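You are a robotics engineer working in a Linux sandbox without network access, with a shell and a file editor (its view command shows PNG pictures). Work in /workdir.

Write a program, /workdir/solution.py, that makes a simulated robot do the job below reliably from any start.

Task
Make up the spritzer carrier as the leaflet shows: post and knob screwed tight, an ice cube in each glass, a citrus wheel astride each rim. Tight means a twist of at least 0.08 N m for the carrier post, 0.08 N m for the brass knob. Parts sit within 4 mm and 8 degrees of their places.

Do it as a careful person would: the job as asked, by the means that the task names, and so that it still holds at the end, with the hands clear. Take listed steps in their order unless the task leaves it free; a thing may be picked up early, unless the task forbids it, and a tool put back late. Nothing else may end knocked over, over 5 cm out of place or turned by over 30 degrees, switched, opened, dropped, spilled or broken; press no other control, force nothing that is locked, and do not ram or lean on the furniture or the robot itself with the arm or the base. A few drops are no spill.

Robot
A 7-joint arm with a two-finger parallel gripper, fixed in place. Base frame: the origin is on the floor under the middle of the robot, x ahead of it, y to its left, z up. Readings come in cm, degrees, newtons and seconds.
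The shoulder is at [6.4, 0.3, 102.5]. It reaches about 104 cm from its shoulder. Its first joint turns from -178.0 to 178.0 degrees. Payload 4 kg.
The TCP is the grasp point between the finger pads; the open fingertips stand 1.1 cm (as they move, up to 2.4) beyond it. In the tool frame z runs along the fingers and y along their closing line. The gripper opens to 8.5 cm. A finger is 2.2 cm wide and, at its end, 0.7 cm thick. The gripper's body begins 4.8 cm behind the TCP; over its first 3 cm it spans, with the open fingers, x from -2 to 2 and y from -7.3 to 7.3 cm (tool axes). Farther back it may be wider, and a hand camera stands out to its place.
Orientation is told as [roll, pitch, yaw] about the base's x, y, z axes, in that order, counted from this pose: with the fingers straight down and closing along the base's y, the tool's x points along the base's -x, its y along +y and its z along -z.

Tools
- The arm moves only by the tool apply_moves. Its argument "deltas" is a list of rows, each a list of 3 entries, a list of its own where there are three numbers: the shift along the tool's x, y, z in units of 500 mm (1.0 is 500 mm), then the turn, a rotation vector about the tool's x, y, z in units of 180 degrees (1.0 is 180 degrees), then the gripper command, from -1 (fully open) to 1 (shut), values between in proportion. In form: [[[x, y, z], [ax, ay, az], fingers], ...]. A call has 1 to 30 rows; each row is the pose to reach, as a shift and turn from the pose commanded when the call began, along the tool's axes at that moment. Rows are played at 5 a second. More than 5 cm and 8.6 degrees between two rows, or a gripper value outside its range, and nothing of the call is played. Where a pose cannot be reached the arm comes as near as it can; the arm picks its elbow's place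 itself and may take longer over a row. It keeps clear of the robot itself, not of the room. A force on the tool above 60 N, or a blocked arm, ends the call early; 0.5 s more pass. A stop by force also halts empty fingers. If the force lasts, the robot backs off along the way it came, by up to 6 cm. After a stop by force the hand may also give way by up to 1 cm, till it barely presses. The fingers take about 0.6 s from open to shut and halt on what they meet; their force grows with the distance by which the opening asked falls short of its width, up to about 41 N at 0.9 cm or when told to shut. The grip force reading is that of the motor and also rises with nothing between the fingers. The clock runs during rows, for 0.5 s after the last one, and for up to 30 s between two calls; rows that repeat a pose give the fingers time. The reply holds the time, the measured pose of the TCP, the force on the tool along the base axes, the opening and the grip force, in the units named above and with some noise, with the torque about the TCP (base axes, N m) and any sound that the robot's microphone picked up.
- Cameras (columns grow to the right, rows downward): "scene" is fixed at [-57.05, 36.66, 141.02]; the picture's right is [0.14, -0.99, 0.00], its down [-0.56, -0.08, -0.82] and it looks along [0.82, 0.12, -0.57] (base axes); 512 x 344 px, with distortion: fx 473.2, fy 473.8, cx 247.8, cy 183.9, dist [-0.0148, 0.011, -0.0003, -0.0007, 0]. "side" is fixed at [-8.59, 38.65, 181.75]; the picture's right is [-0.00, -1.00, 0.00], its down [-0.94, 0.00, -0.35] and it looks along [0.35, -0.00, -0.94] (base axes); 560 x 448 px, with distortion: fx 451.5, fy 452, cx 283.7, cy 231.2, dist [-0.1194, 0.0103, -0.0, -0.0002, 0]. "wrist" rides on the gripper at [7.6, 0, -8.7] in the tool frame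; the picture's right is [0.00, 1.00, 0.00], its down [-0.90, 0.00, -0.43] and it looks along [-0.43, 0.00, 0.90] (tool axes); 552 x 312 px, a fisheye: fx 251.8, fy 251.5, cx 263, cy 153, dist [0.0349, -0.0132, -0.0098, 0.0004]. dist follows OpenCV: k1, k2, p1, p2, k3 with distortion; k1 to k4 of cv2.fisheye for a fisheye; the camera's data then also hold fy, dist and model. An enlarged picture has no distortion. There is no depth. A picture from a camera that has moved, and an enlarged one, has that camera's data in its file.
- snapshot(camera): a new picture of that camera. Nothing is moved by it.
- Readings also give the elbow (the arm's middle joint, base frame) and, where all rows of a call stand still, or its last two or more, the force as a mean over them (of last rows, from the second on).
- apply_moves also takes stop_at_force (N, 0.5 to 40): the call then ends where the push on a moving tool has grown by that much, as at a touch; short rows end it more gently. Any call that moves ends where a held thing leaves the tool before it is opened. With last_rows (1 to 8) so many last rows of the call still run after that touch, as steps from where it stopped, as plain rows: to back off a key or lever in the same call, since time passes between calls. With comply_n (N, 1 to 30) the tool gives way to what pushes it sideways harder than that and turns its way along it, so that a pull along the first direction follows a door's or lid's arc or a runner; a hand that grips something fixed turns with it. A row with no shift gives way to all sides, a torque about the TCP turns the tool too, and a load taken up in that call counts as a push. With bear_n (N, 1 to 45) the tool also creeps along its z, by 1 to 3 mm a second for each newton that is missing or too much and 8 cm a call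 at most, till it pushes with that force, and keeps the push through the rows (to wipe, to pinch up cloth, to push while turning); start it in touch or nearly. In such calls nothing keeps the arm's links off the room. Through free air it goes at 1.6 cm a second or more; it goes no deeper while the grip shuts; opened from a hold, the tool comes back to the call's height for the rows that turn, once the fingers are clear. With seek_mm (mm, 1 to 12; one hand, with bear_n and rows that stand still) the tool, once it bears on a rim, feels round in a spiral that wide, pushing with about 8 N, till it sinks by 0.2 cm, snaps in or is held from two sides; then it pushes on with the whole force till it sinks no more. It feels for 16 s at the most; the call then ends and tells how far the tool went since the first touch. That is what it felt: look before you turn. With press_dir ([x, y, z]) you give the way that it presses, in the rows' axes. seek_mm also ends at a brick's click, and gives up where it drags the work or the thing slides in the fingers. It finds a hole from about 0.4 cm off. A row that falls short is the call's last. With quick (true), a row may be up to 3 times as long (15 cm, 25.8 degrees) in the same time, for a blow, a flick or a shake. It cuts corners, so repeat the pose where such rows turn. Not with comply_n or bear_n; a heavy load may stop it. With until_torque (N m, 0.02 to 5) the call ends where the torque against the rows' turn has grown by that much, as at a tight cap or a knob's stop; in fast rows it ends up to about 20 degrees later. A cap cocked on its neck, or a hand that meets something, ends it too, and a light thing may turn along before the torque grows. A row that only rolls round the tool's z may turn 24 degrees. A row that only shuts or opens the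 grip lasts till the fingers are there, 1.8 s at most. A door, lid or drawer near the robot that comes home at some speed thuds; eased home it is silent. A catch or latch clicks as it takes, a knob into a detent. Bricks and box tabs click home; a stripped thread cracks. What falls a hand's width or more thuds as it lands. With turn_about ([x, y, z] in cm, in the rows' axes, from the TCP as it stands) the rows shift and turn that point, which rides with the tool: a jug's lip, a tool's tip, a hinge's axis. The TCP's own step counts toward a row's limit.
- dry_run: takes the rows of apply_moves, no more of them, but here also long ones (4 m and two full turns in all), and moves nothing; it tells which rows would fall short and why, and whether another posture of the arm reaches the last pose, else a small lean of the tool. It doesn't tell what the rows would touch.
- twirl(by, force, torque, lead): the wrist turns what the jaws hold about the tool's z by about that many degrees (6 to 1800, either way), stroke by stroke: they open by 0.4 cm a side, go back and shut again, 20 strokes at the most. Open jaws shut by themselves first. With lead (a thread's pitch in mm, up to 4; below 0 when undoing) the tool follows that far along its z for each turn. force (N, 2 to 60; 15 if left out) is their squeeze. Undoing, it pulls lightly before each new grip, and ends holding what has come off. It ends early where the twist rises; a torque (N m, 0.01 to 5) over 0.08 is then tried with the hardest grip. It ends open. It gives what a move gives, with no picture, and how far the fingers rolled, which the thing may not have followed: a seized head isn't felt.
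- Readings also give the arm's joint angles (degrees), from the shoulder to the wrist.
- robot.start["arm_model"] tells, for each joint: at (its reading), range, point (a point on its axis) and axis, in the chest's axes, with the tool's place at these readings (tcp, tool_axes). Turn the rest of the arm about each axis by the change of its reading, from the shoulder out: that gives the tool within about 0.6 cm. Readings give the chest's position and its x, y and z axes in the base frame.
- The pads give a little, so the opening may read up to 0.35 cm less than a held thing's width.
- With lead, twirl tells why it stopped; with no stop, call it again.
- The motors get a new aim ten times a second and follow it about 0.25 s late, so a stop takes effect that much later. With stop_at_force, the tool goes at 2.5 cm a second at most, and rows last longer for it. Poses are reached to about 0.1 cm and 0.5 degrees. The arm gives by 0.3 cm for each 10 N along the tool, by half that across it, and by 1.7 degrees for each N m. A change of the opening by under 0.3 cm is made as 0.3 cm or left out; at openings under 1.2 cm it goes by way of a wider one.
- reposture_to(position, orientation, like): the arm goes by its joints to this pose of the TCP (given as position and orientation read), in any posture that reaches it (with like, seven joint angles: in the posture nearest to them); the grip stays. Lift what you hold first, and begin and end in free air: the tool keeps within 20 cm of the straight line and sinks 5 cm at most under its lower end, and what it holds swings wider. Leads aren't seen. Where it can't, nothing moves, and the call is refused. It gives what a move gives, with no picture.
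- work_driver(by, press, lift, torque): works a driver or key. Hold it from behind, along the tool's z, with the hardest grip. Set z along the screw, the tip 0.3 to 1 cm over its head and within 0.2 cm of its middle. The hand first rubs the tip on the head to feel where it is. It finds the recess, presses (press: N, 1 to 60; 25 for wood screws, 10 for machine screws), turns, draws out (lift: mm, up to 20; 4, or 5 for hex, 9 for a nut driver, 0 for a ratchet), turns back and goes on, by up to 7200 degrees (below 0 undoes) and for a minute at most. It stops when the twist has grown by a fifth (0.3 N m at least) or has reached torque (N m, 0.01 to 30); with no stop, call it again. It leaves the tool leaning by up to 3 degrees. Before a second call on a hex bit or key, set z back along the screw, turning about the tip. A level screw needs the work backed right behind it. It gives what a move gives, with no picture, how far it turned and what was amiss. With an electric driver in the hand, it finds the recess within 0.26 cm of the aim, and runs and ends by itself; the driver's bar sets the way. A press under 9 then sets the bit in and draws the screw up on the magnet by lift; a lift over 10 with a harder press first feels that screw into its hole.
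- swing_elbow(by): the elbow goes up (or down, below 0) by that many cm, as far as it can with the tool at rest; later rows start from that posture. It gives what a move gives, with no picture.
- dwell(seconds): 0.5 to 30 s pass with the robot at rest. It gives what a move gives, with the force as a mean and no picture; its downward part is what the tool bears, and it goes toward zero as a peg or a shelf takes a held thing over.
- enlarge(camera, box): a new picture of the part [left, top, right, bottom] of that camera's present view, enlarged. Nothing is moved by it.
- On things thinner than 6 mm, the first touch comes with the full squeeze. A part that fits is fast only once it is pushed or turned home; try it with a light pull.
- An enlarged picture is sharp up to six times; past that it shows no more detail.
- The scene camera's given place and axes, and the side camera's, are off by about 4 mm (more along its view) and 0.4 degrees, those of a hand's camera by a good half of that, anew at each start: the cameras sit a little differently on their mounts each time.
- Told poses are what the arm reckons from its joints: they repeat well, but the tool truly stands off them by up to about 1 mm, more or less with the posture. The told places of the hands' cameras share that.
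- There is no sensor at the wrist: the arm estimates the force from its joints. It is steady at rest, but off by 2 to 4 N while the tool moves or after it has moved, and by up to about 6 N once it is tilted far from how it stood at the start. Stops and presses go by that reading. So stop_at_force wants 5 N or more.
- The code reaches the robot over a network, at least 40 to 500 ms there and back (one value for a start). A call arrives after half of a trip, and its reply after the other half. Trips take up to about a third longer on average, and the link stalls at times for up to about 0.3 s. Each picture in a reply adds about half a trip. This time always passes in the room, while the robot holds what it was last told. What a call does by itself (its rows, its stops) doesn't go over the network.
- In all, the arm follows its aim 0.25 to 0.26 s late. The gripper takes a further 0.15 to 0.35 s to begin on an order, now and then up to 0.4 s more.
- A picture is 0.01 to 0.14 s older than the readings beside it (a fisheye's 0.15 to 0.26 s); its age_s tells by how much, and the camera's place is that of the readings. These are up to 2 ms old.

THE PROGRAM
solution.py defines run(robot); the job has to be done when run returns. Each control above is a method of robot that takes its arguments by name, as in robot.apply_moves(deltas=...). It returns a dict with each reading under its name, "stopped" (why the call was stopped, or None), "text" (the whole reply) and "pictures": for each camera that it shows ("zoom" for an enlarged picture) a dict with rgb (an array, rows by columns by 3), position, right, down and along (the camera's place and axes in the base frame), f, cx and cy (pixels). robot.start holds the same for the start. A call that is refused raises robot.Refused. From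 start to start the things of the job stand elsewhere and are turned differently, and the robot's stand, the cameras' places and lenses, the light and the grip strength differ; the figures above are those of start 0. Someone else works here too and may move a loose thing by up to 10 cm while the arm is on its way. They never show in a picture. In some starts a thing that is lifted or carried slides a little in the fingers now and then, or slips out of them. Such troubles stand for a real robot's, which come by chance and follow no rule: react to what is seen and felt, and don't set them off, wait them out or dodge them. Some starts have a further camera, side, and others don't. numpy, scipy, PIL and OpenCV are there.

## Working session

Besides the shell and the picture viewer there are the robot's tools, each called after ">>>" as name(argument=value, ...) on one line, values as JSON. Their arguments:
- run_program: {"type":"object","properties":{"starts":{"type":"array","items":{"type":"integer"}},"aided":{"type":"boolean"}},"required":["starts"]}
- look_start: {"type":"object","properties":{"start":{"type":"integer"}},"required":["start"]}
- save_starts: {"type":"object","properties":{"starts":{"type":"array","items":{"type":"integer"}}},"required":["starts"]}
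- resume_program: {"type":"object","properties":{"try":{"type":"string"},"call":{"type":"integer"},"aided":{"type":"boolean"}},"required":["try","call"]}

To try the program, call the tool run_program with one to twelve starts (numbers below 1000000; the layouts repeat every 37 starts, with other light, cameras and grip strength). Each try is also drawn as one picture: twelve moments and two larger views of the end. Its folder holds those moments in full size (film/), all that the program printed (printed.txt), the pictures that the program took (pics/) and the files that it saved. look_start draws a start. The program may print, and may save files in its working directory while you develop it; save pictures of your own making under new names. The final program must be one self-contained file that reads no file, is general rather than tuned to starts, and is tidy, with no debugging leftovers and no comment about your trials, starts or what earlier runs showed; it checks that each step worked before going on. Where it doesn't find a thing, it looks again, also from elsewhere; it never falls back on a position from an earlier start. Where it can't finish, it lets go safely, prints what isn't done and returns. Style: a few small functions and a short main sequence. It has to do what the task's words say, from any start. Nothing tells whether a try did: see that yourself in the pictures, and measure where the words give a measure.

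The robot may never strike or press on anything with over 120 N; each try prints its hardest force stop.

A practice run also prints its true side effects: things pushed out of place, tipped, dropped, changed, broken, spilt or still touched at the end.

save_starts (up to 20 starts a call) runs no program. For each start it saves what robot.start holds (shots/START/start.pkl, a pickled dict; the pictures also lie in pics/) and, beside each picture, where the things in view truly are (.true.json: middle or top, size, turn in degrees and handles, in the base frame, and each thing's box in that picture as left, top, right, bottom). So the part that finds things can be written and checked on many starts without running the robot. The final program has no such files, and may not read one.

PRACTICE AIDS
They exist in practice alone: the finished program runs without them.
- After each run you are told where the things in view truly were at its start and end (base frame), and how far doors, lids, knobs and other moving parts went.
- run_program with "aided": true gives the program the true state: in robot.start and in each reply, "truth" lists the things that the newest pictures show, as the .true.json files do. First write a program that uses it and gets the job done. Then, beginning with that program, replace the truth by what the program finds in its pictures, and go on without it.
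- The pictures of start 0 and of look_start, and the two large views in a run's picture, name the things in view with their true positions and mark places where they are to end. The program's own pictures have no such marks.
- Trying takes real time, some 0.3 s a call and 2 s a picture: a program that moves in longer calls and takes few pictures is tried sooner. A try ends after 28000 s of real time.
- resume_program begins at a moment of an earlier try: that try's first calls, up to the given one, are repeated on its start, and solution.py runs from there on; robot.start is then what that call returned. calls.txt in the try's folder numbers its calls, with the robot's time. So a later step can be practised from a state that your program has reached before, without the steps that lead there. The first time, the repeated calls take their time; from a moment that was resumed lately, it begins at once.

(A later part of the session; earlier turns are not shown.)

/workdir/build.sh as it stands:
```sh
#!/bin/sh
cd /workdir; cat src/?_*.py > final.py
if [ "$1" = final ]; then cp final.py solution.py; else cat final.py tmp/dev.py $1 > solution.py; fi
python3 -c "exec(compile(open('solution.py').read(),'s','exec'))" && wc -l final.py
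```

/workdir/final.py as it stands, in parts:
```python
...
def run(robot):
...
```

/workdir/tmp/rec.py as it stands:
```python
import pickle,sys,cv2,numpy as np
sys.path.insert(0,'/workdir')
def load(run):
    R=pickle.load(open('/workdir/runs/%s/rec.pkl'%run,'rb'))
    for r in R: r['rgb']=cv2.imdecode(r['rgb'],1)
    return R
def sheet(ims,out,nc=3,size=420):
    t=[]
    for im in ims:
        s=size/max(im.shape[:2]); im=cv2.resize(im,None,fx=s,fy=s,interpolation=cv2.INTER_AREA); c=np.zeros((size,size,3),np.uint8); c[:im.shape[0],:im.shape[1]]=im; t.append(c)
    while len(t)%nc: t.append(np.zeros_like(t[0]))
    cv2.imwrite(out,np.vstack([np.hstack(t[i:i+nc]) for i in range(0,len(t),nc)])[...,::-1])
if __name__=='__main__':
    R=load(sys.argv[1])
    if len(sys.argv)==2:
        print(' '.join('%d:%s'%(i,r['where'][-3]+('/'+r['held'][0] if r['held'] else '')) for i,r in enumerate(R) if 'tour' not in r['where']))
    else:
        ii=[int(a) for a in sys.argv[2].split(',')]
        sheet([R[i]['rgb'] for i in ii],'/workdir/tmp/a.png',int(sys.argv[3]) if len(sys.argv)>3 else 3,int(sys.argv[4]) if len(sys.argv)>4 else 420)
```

View /workdir/runs/106_start272/film.png

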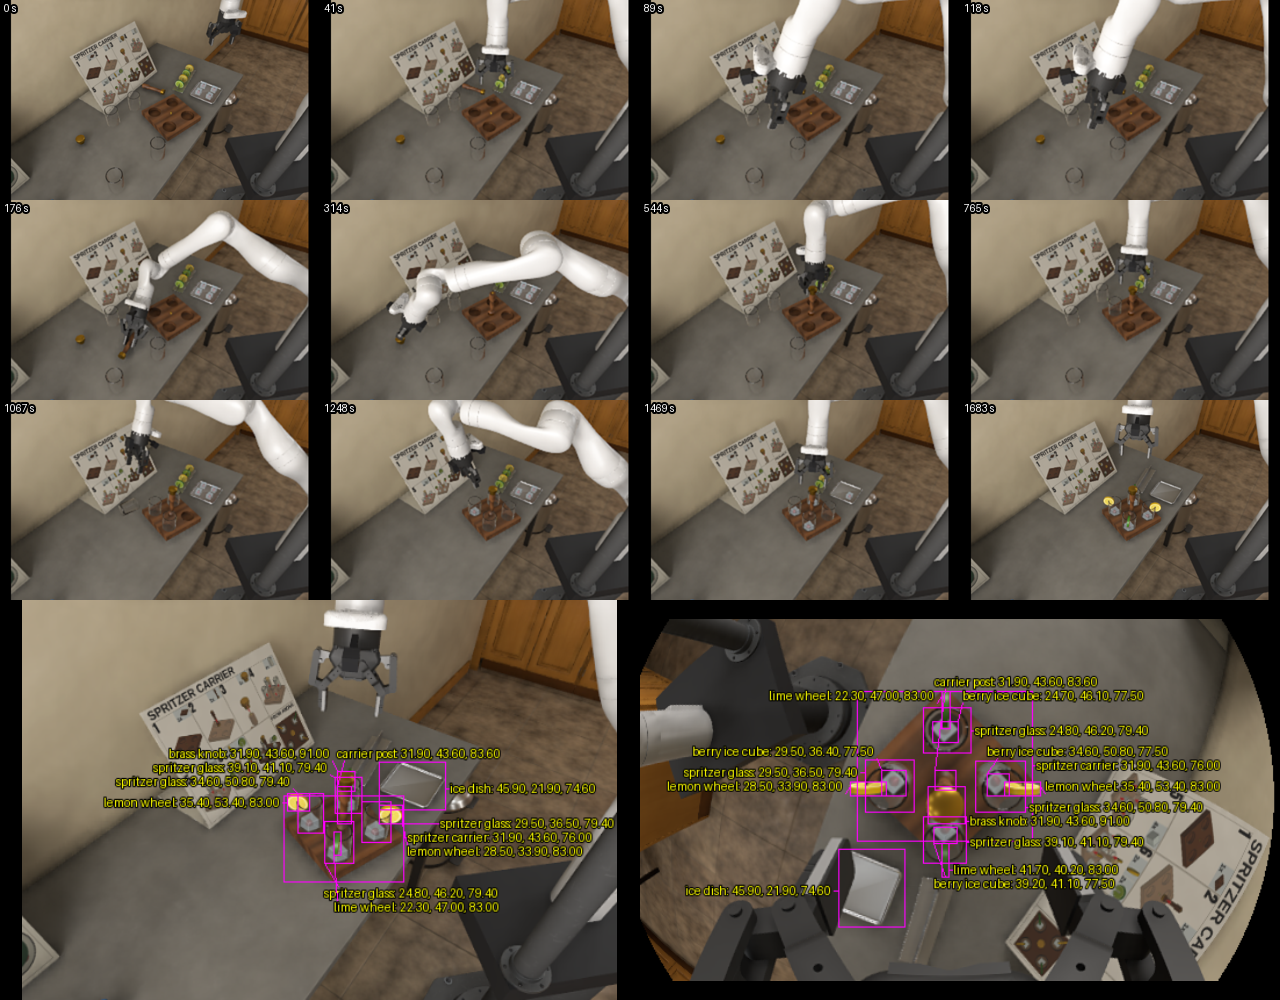

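View /workdir/runs/106_start270/film.png

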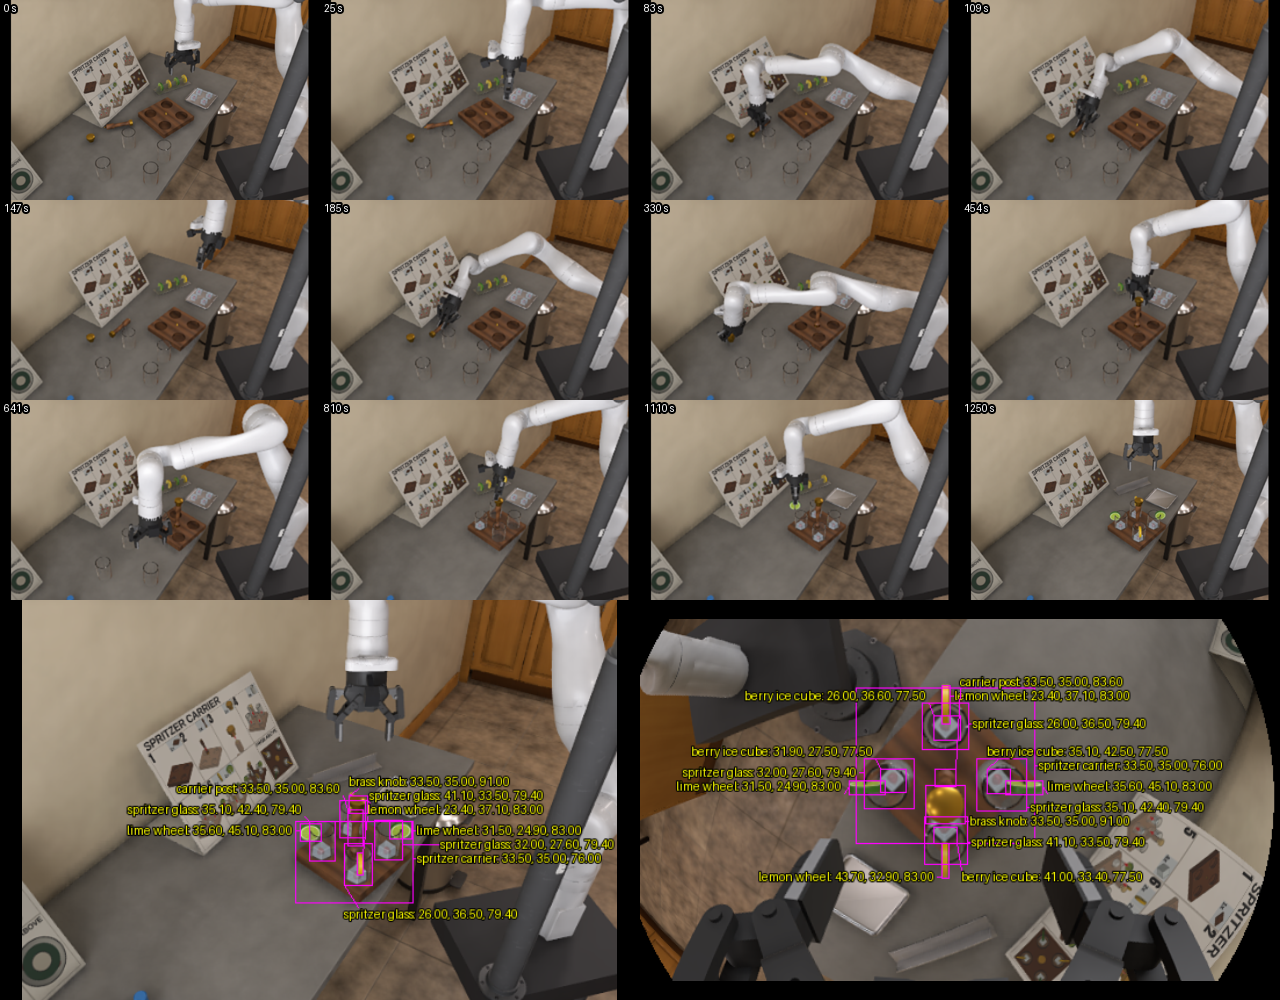

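```bash
cd /workdir; head -5 runs/106_start272/calls.txt; for s in 264 272; do echo $s; grep -n -i -E "reposture|left|stop" runs/106_start$s/calls.txt | cut -c1-90 | tr '\n' ';'; echo; ls runs/106_start$s/pics | head -4; ls runs/106_start$s/pics | wc -l; done
```

```text
1 7.9 s reposture_to
2 8.9 s apply_moves
3 9.0 s enlarge
4 11.1 s apply_moves
5 11.2 s enlarge
264
1:1 7.7 s reposture_to;37:37 84.1 s reposture_to;55:55 110.3 s reposture_to;
000_scene.json
000_scene.png
000_side.json
000_side.png
238
272
1:1 7.9 s reposture_to;36:36 76.5 s reposture_to;54:54 105.9 s reposture_to;180:180 636.9 s reposture_to;205:205 681.2 s reposture_to;229:229 734.0 s reposture_to;254:254 777.2 s reposture_to;314:314 914.3 s reposture_to;339:339 955.0 s reposture_to;355:355 975.0 s reposture_to;371:371 996.9 s reposture_to;387:387 1017.0 s reposture_to;460:460 1204.4 s reposture_to;
000_scene.json
000_scene.png
000_side.json
000_side.png
432
```

```bash
cd /workdir; ls runs/106_start272/pics | grep png | tr '\n' ' ' | cut -c1-200; echo; awk '$4=="enlarge"{n++; if(($1>165&&$1<200)||($1>215&&$1<250)||($1>290&&$1<335)||($1>395&&$1<480)) printf "%d:%d(%ds) ", n,$1,$2}' runs/106_start272/calls.txt; echo; awk '$4=="enlarge"{n++; if($1>30&&$1<75) printf "%d:%d(%ds) ", n,$1,$2}' runs/106_start264/calls.txt
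```

```text
000_scene.png 000_side.png 000_wrist.png 004_zoom.png 006_zoom.png 009_zoom.png 011_zoom.png 013_zoom.png 016_zoom.png 018_zoom.png 021_zoom.png 023_zoom.png 026_zoom.png 030_zoom.png 034_zoom.png 048

45:169(602s) 46:172(619s) 47:182(638s) 48:184(640s) 49:186(642s) 50:188(644s) 51:190(647s) 52:192(649s) 53:194(651s) 54:196(657s) 55:198(660s) 63:217(693s) 64:219(695s) 65:222(719s) 66:231(735s) 67:233(737s) 68:235(739s) 69:237(741s) 70:239(743s) 71:241(746s) 72:243(748s) 73:245(754s) 74:247(757s) 75:249(760s) 89:295(874s) 90:296(874s) 91:302(887s) 92:305(895s) 93:316(915s) 94:318(917s) 95:320(919s) 96:322(922s) 97:324(924s) 98:326(926s) 99:328(928s) 100:330(934s) 101:332(937s) 102:334(941s) 129:397(1027s) 130:399(1029s) 131:401(1031s) 132:404(1068s) 133:411(1086s) 134:417(1103s) 135:424(1120s) 136:425(1120s) 137:432(1137s) 138:435(1145s) 139:442(1161s) 140:443(1161s) 141:449(1176s) 142:452(1184s) 143:462(1205s) 144:464(1207s) 145:466(1209s) 146:468(1212s) 147:470(1214s) 148:472(1216s) 149:474(1218s) 150:476(1224s) 151:478(1227s) 
13:39(85s) 14:41(87s) 15:43(89s) 16:45(91s) 17:47(94s) 18:49(96s) 19:51(98s) 20:53(101s) 21:57(111s) 22:59(113s) 23:61(115s) 24:63(118s) 25:65(120s) 26:67(122s) 27:69(124s) 28:72(134s) 
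```

```bash
cd /workdir; python3 - <<'E'
import sys,glob,cv2; sys.path.insert(0,'tmp')
import rec
def ims(run,ii):
    f=sorted(glob.glob('runs/%s/pics/*_zoom.png'%run)); out=[]
    for i in ii:
        im=cv2.imread(f[i-1])[...,::-1].copy(); cv2.putText(im,'%s %d'%(run[-3:],i),(8,40),0,1.3,(255,255,0),3); out.append(im)
    return out
rec.sheet(ims('106_start272',[45,46,50,63,64,65,69,88,89,90,91,92,96,130,131,132,133,140,141,142,146])+ims('106_start264',[12,16,24]),'tmp/a.png',6,240)
E
sed -n '168,180p;300,314p;448,460p' runs/106_start272/calls.txt | tr '\n' ';'
```

```text
168 602.3 s apply_moves;169 602.5 s enlarge;170 618.0 s apply_moves;171 619.4 s apply_moves;172 619.5 s enlarge;173 620.5 s apply_moves;174 624.4 s apply_moves;175 626.6 s apply_moves;176 628.5 s apply_moves;177 630.5 s apply_moves;178 632.9 s apply_moves;179 636.0 s apply_moves;180 636.9 s reposture_to;300 884.2 s apply_moves;301 887.0 s apply_moves;302 887.2 s enlarge;303 893.7 s apply_moves;304 895.1 s apply_moves;305 895.2 s enlarge;306 896.3 s apply_moves;307 899.9 s apply_moves;308 901.9 s apply_moves;309 903.9 s apply_moves;310 905.8 s apply_moves;311 907.8 s apply_moves;312 910.3 s apply_moves;313 913.3 s apply_moves;314 914.3 s reposture_to;448 1175.9 s apply_moves;449 1176.0 s enlarge;450 1183.4 s apply_moves;451 1184.8 s apply_moves;452 1184.9 s enlarge;453 1186.5 s apply_moves;454 1190.3 s apply_moves;455 1192.3 s apply_moves;456 1194.5 s apply_moves;457 1196.5 s apply_moves;458 1198.9 s apply_moves;459 1203.5 s apply_moves;460 1204.4 s reposture_to;
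```

View /workdir/tmp/a.png

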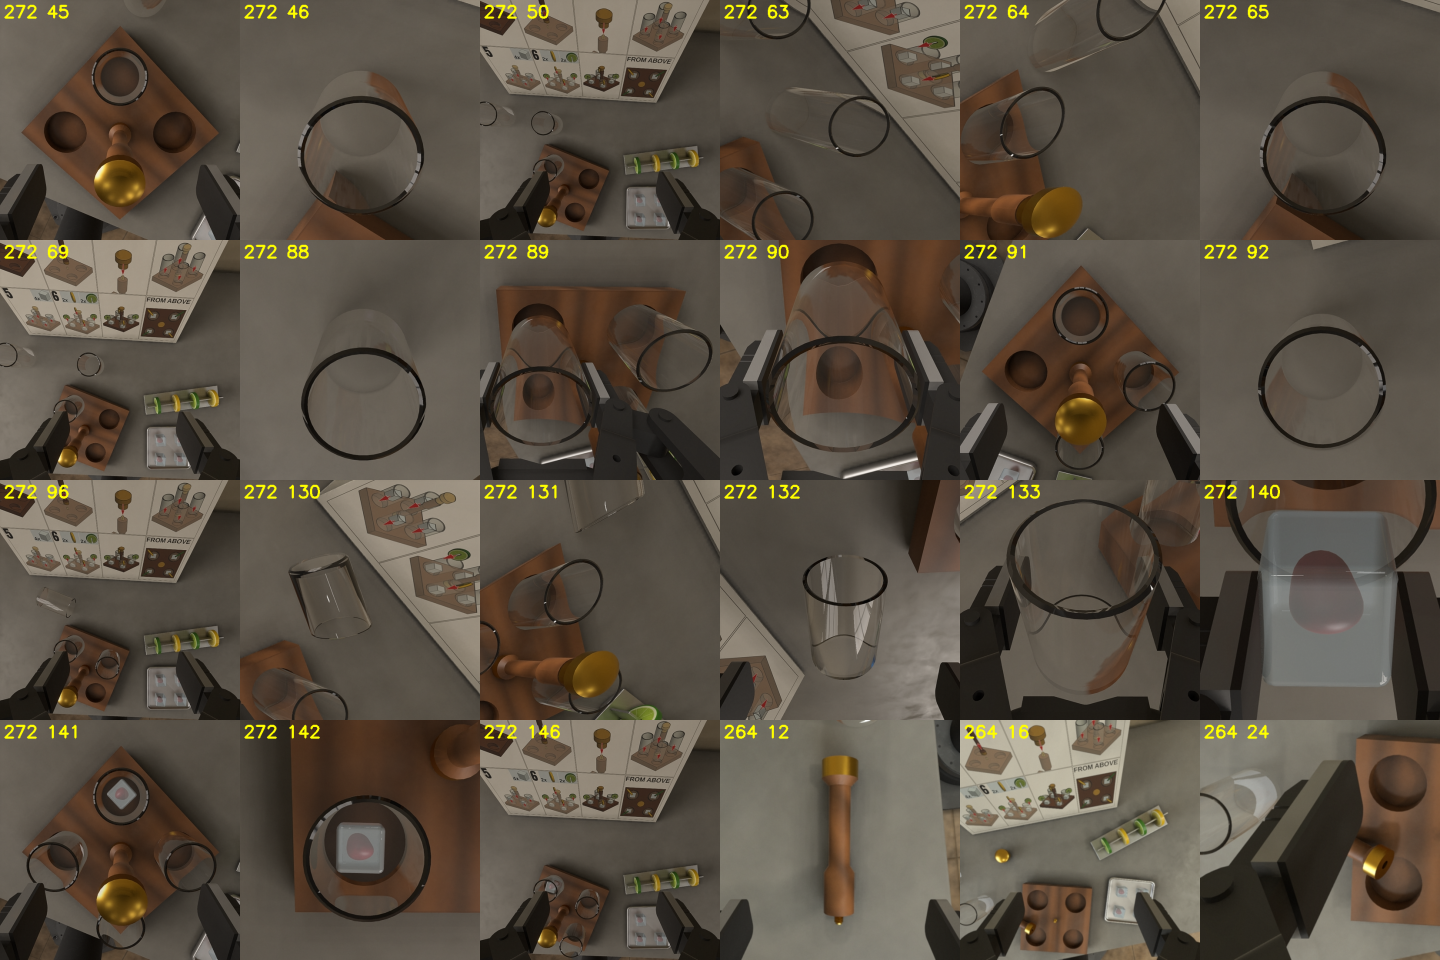

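```bash
cd /workdir; cp final.py tmp/final_106.py; cp -r src tmp/src_106; ./build.sh; grep -h "left the tool" runs/0[89]*/log.txt runs/10*/log.txt | wc -l; for f in runs/08[2-9]*/log.txt runs/105*/log.txt; do n=$(grep -c "TROUBLE.*slipped" $f); [ $n -gt 0 ] && echo -n "$(basename $(dirname $f)):$n "; done
```

```text
1654 final.py
41
083_start196:1 083_start199:1 083_start201:1 083_start204:1 088_start223:2 089_start231:2 089_start238:1 089_start239:1 105_start250:1 
```

>>> run_program(starts=[272])

```text
start 272: the program ran to its end; ended at 1043 s after 367 calls; force stops 0; side effects: none; picture: runs/107_start272/film.png
truly, at the start (base frame, cm): spritzer carrier middle [31.9, 43.7, 76.0], turned 118.0 degrees; spritzer glass middle [12.8, 53.1, 78.2], turned 94.0 degrees; berry ice cube middle [41.7, 21.6, 75.9], turned -48.0 degrees; lime wheel middle [51.9, 34.8, 76.9], turned 55.0 degrees; spritzer glass middle [2.2, 69.8, 78.2], turned -161.0 degrees; berry ice cube middle [46.2, 17.7, 75.9], turned -44.0 degrees; lemon wheel middle [56.2, 31.9, 76.9], turned 55.0 degrees; spritzer glass middle [41.1, 59.8, 78.2], turned 90.0 degrees; berry ice cube middle [45.7, 26.1, 75.9], turned -40.0 degrees; lime wheel middle [60.5, 28.9, 76.9], turned 55.0 degrees; spritzer glass middle [33.0, 70.4, 78.2], turned 31.0 degrees; berry ice cube middle [50.2, 22.1, 75.9], turned -36.0 degrees; lemon wheel middle [64.8, 25.9, 76.9], turned 55.0 degrees; carrier post middle [52.4, 49.2, 75.4], turned 53.0 degrees; brass knob middle [24.2, 84.2, 75.6], turned -46.0 degrees; ice dish middle [45.9, 21.9, 74.6], turned -42.0 degrees
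truly, at the end (base frame, cm): spritzer carrier middle [31.8, 43.6, 76.0], turned 116.0 degrees; spritzer glass middle [34.4, 50.8, 79.4], turned -150.0 degrees; berry ice cube middle [29.3, 36.5, 77.5], turned 26.0 degrees; lime wheel middle [41.7, 40.3, 83.0], turned -20.0 degrees; spritzer glass middle [24.7, 46.2, 79.4], turned -135.0 degrees; berry ice cube middle [24.8, 46.2, 77.5], turned 115.0 degrees; lemon wheel middle [35.3, 53.4, 83.0], turned 71.0 degrees; spritzer glass middle [39.1, 41.1, 79.4], turned 155.0 degrees; berry ice cube middle [39.0, 41.2, 77.5], turned -65.0 degrees; lime wheel middle [22.2, 47.1, 83.0], turned 161.0 degrees; spritzer glass middle [29.4, 36.5, 79.4], turned 27.0 degrees; berry ice cube middle [34.5, 50.8, 77.5], turned 26.0 degrees; lemon wheel middle [28.4, 33.9, 83.0], turned 71.0 degrees; carrier post middle [31.8, 43.6, 83.6], turned 128.0 degrees; brass knob middle [31.8, 43.6, 91.0], turned 2.0 degrees
14 done 538 s  ['centre_ice', 'turn_ice'] c 0.09/0 c 0.02/0 c 0.15/-0 c 0.04/-0 w 0.06/0 w 0.03/0 w 0.09/-0 w 0.12/-0
```

```bash
cd /workdir; grep -A14 "close_on glass" runs/107_start272/log.txt | grep -E "close_on|apply_m 5|apply_m 7|measure_held" | cut -c1-150 | head -30; grep "measure_held" runs/107_start272/log.txt | cut -c1-120 | head -12; for r in 083_start196 083_start199 083_start201 083_start204 088_start223 089_start231 089_start238 089_start239 105_start250; do echo -n "$r: "; awk '/close_on/&&!/TROUBLE/{c=$2} /TROUBLE.*slipped/{printf "%s/%s ",c,$3}' runs/$r/log.txt; echo; done
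```

```text
 close_on glass (12.92 53.08 74.00|0.0 t0.0) cost 0.5 (6.7, 1.7, 5.8, 7.6, 0, 0.0, True, 0, 0)
  #112 apply_m 5  t 500.9 r229 [12.89, 53.1, 80.91] F [1.1, -1.4, -0.4] gap 5.81 27.0 q86,44,7,85,-6,49,-77 
 #113 apply_m 7  t 502.9 r231 [12.89, 53.11, 85.17] F [-0.7, -1.0, -2.4] gap 5.81 26.6 q86,41,7,83,-6,55,-77 
   #115 apply_m 7  t 510.7 r235 [34.45, 50.85, 87.26] F [0.0, -2.4, -0.7] gap 5.81 26.4 q53,46,-14,69,11,64,46 
 close_on glass (41.20 59.84 74.00|0.0 t0.0) cost 0.8 (6.7, 1.7, 5.8, 7.6, 5, 0.4166666666666667, True, 0, 0)
  #124 apply_m 7  t 537.3 r258 [40.79, 59.19, 96.61] F [-1.1, -0.3, 0.8] gap 8.53 0.1 q58,55,-3,32,2,87,0 
  #129 apply_m 5  t 545.9 r261 [41.17, 59.81, 80.9] F [-0.4, -0.8, 1.4] gap 5.75 27.2 q59,61,-1,47,1,65,0 
 #130 apply_m 7  t 547.9 r262 [41.22, 59.8, 85.14] F [0.4, -1.7, -2.1] gap 5.75 27.1 q58,59,-1,44,1,70,0 
   #132 apply_m 7  t 554.1 r266 [39.12, 41.18, 87.13] F [-0.6, -1.4, -1.0] gap 5.75 26.9 q39,39,-15,86,6,53,60 
 close_on glass (2.24 69.89 74.00|0.0 t0.0) cost 0.9 (6.7, 1.7, 5.8, 7.6, 0, 0.0, True, 0, 0)
  #146 apply_m 5  t 587.6 r286 [2.22, 69.87, 80.95] F [-1.1, -1.9, 0.6] gap 5.81 26.9 q95,68,9,32,-9,79,-89 
 #147 apply_m 7  t 589.6 r288 [2.23, 69.9, 85.21] F [-0.1, 0.9, -1.4] gap 5.81 27.1 q95,66,9,28,-9,85,-90 
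   #149 apply_m 7  t 595.5 r291 [24.85, 46.25, 87.16] F [-0.3, -0.3, -0.3] gap 5.81 26.3 q72,35,7,90,-5,54,-37 
 close_on glass (33.11 70.45 74.00|0.0 t0.0) cost 1.6 (6.7, 1.7, 5.8, 7.6, 10, 0.8333333333333334, True, 0, 0)
  #165 apply_m 5  t 627.8 r307 [33.08, 70.36, 81.0] F [-0.8, -0.3, 1.3] gap 5.81 27.0 q73,72,9,25,-2,75,-40 
 #166 apply_m 7  t 629.8 r308 [33.0, 70.41, 85.18] F [-0.3, 0.1, -2.6] gap 5.81 27.0 q73,71,9,19,-2,81,-40 
   #168 apply_m 7  t 636.4 r312 [29.4, 36.49, 87.32] F [-0.1, -0.5, -0.7] gap 5.81 27.0 q70,24,12,112,1,34,-35 
  close_on glass (39.21 41.12 75.20|115.6 t0.0) cost 0.3 (6.7, 1.7, 5.8, 7.6, 15, 0, True, 0, 0)
   #216 apply_m 5  t 730.0 r361 [39.23, 41.1, 82.1] F [-0.6, -1.6, 0.4] gap 5.75 27.2 q34,42,-12,93,-8,41,78 
  #217 apply_m 7  t 732.0 r362 [39.23, 41.13, 86.38] F [-0.1, -0.7, -1.3] gap 5.75 26.2 q34,38,-12,91,-8,46,76 
  -> measure_held q0.91,0.46,0.41,0.30 [ 39.18  41.2   84.49] vs plan [ 0.03 -0.01  0.03 -0.02 -0.32  0.  ] 
  -> measure_held q0.93,0.42,0.36,0.21 [ 39.19  41.21  84.54] vs plan [ 0.02  0.    0.04 -0.02 -0.14 -0.  ] 
  close_on glass (39.22 41.14 75.20|115.6 t0.0) cost 1.1 (6.7, 1.7, 5.8, 7.6, 5, 0.4166666666666667, True, 0, 0)
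   #251 apply_m 5  t 802.8 r412 [39.24, 41.12, 82.13] F [-0.4, -0.4, -0.5] gap 5.68 26.9 q42,42,-10,89,3,46,58 
  #253 apply_m 5  t 806.0 r415 [39.24, 41.13, 82.12] F [0.1, -0.9, 0.2] gap 7.65 0.0 q40,43,-13,88,5,47,67 
  #254 apply_m 7  t 808.0 r415 [39.18, 41.14, 91.14] F [-0.9, -1.7, -0.1] gap 7.65 0.2 q39,36,-15,82,4,60,67 
  -> measure_held q0.95,0.95,0.95,0.96 [ 18.84  63.28  80.25] vs plan [ 0.02 -0.01  0.03 -0.    0.03 -0.14] 
   -> measure_held q0.71,0.49,0.40,0.31 [ 31.93  43.67  88.44] vs plan [ 0.06 -0.02 -0.    0.01  0.17  0.25] 
  -> measure_held q0.79,0.79,0.79,0.15 [ 22.53  59.53  81.26] vs plan [ 0.14 -0.   -0.21 -0.15  0.01 -0.09] 
   -> measure_held q0.88,0.88,0.10,0.10 [ 31.89  43.65  95.79] vs plan [ 0.03 -0.02 -0.06 -0.1   0.05 -0.17] 
   -> measure_held q0.96,0.56,0.12,0.14 [ 34.48  50.79  84.55] vs plan [-0.05 -0.01  0.02  0.02 -0.09 -0.1 ] 
   -> measure_held q0.96,0.47,0.12,0.05 [ 39.12  41.17  84.46] vs plan [-0.02 -0.01 -0.02 -0.01 -0.04  0.1 ] 
   -> measure_held q0.93,0.11,0.11,0.17 [ 24.83  46.21  84.47] vs plan [-0.04  0.03  0.    0.01  0.34 -0.1 ] 
   -> measure_held q0.95,0.50,0.51,0.12 [ 29.38  36.45  84.56] vs plan [-0.09  0.02  0.07 -0.06 -0.14  0.01] 
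   -> measure_held q0.92,0.92,0.23,0.31 [ 34.6   50.81  88.5 ] vs plan [ 0.    0.01  0.03  0.1  -0.04  0.11] 
   -> measure_held q0.92,0.92,0.22,0.18 [ 39.24  41.16  88.51] vs plan [-0.04  0.01  0.07  0.    0.14  0.1 ] 
  -> measure_held q0.91,0.46,0.41,0.30 [ 39.18  41.2   84.49] vs plan [ 0.03 -0.01  0.03 -0.02 -0.32  0.  ] 
  -> measure_held q0.93,0.42,0.36,0.21 [ 39.19  41.21  84.54] vs plan [ 0.02  0.    0.04 -0.02 -0.14 -0.  ] 
083_start196: glass/fill 
083_start199: glass/line_up 
083_start201: post/line_up 
083_start204: wheel/line_up 
088_start223: post/fill wheel/line_up 
089_start231: post/fill post/line_up 
089_start238: glass/centre_ice 
089_start239: glass/centre_ice 
105_start250: glass/line_up 
```

```bash
cd /workdir; ./build.sh final; cmp solution.py tmp/final_106.py && cmp solution.py runs/106_start272/solution.py && echo same
```

```text
1654 final.py
same
```

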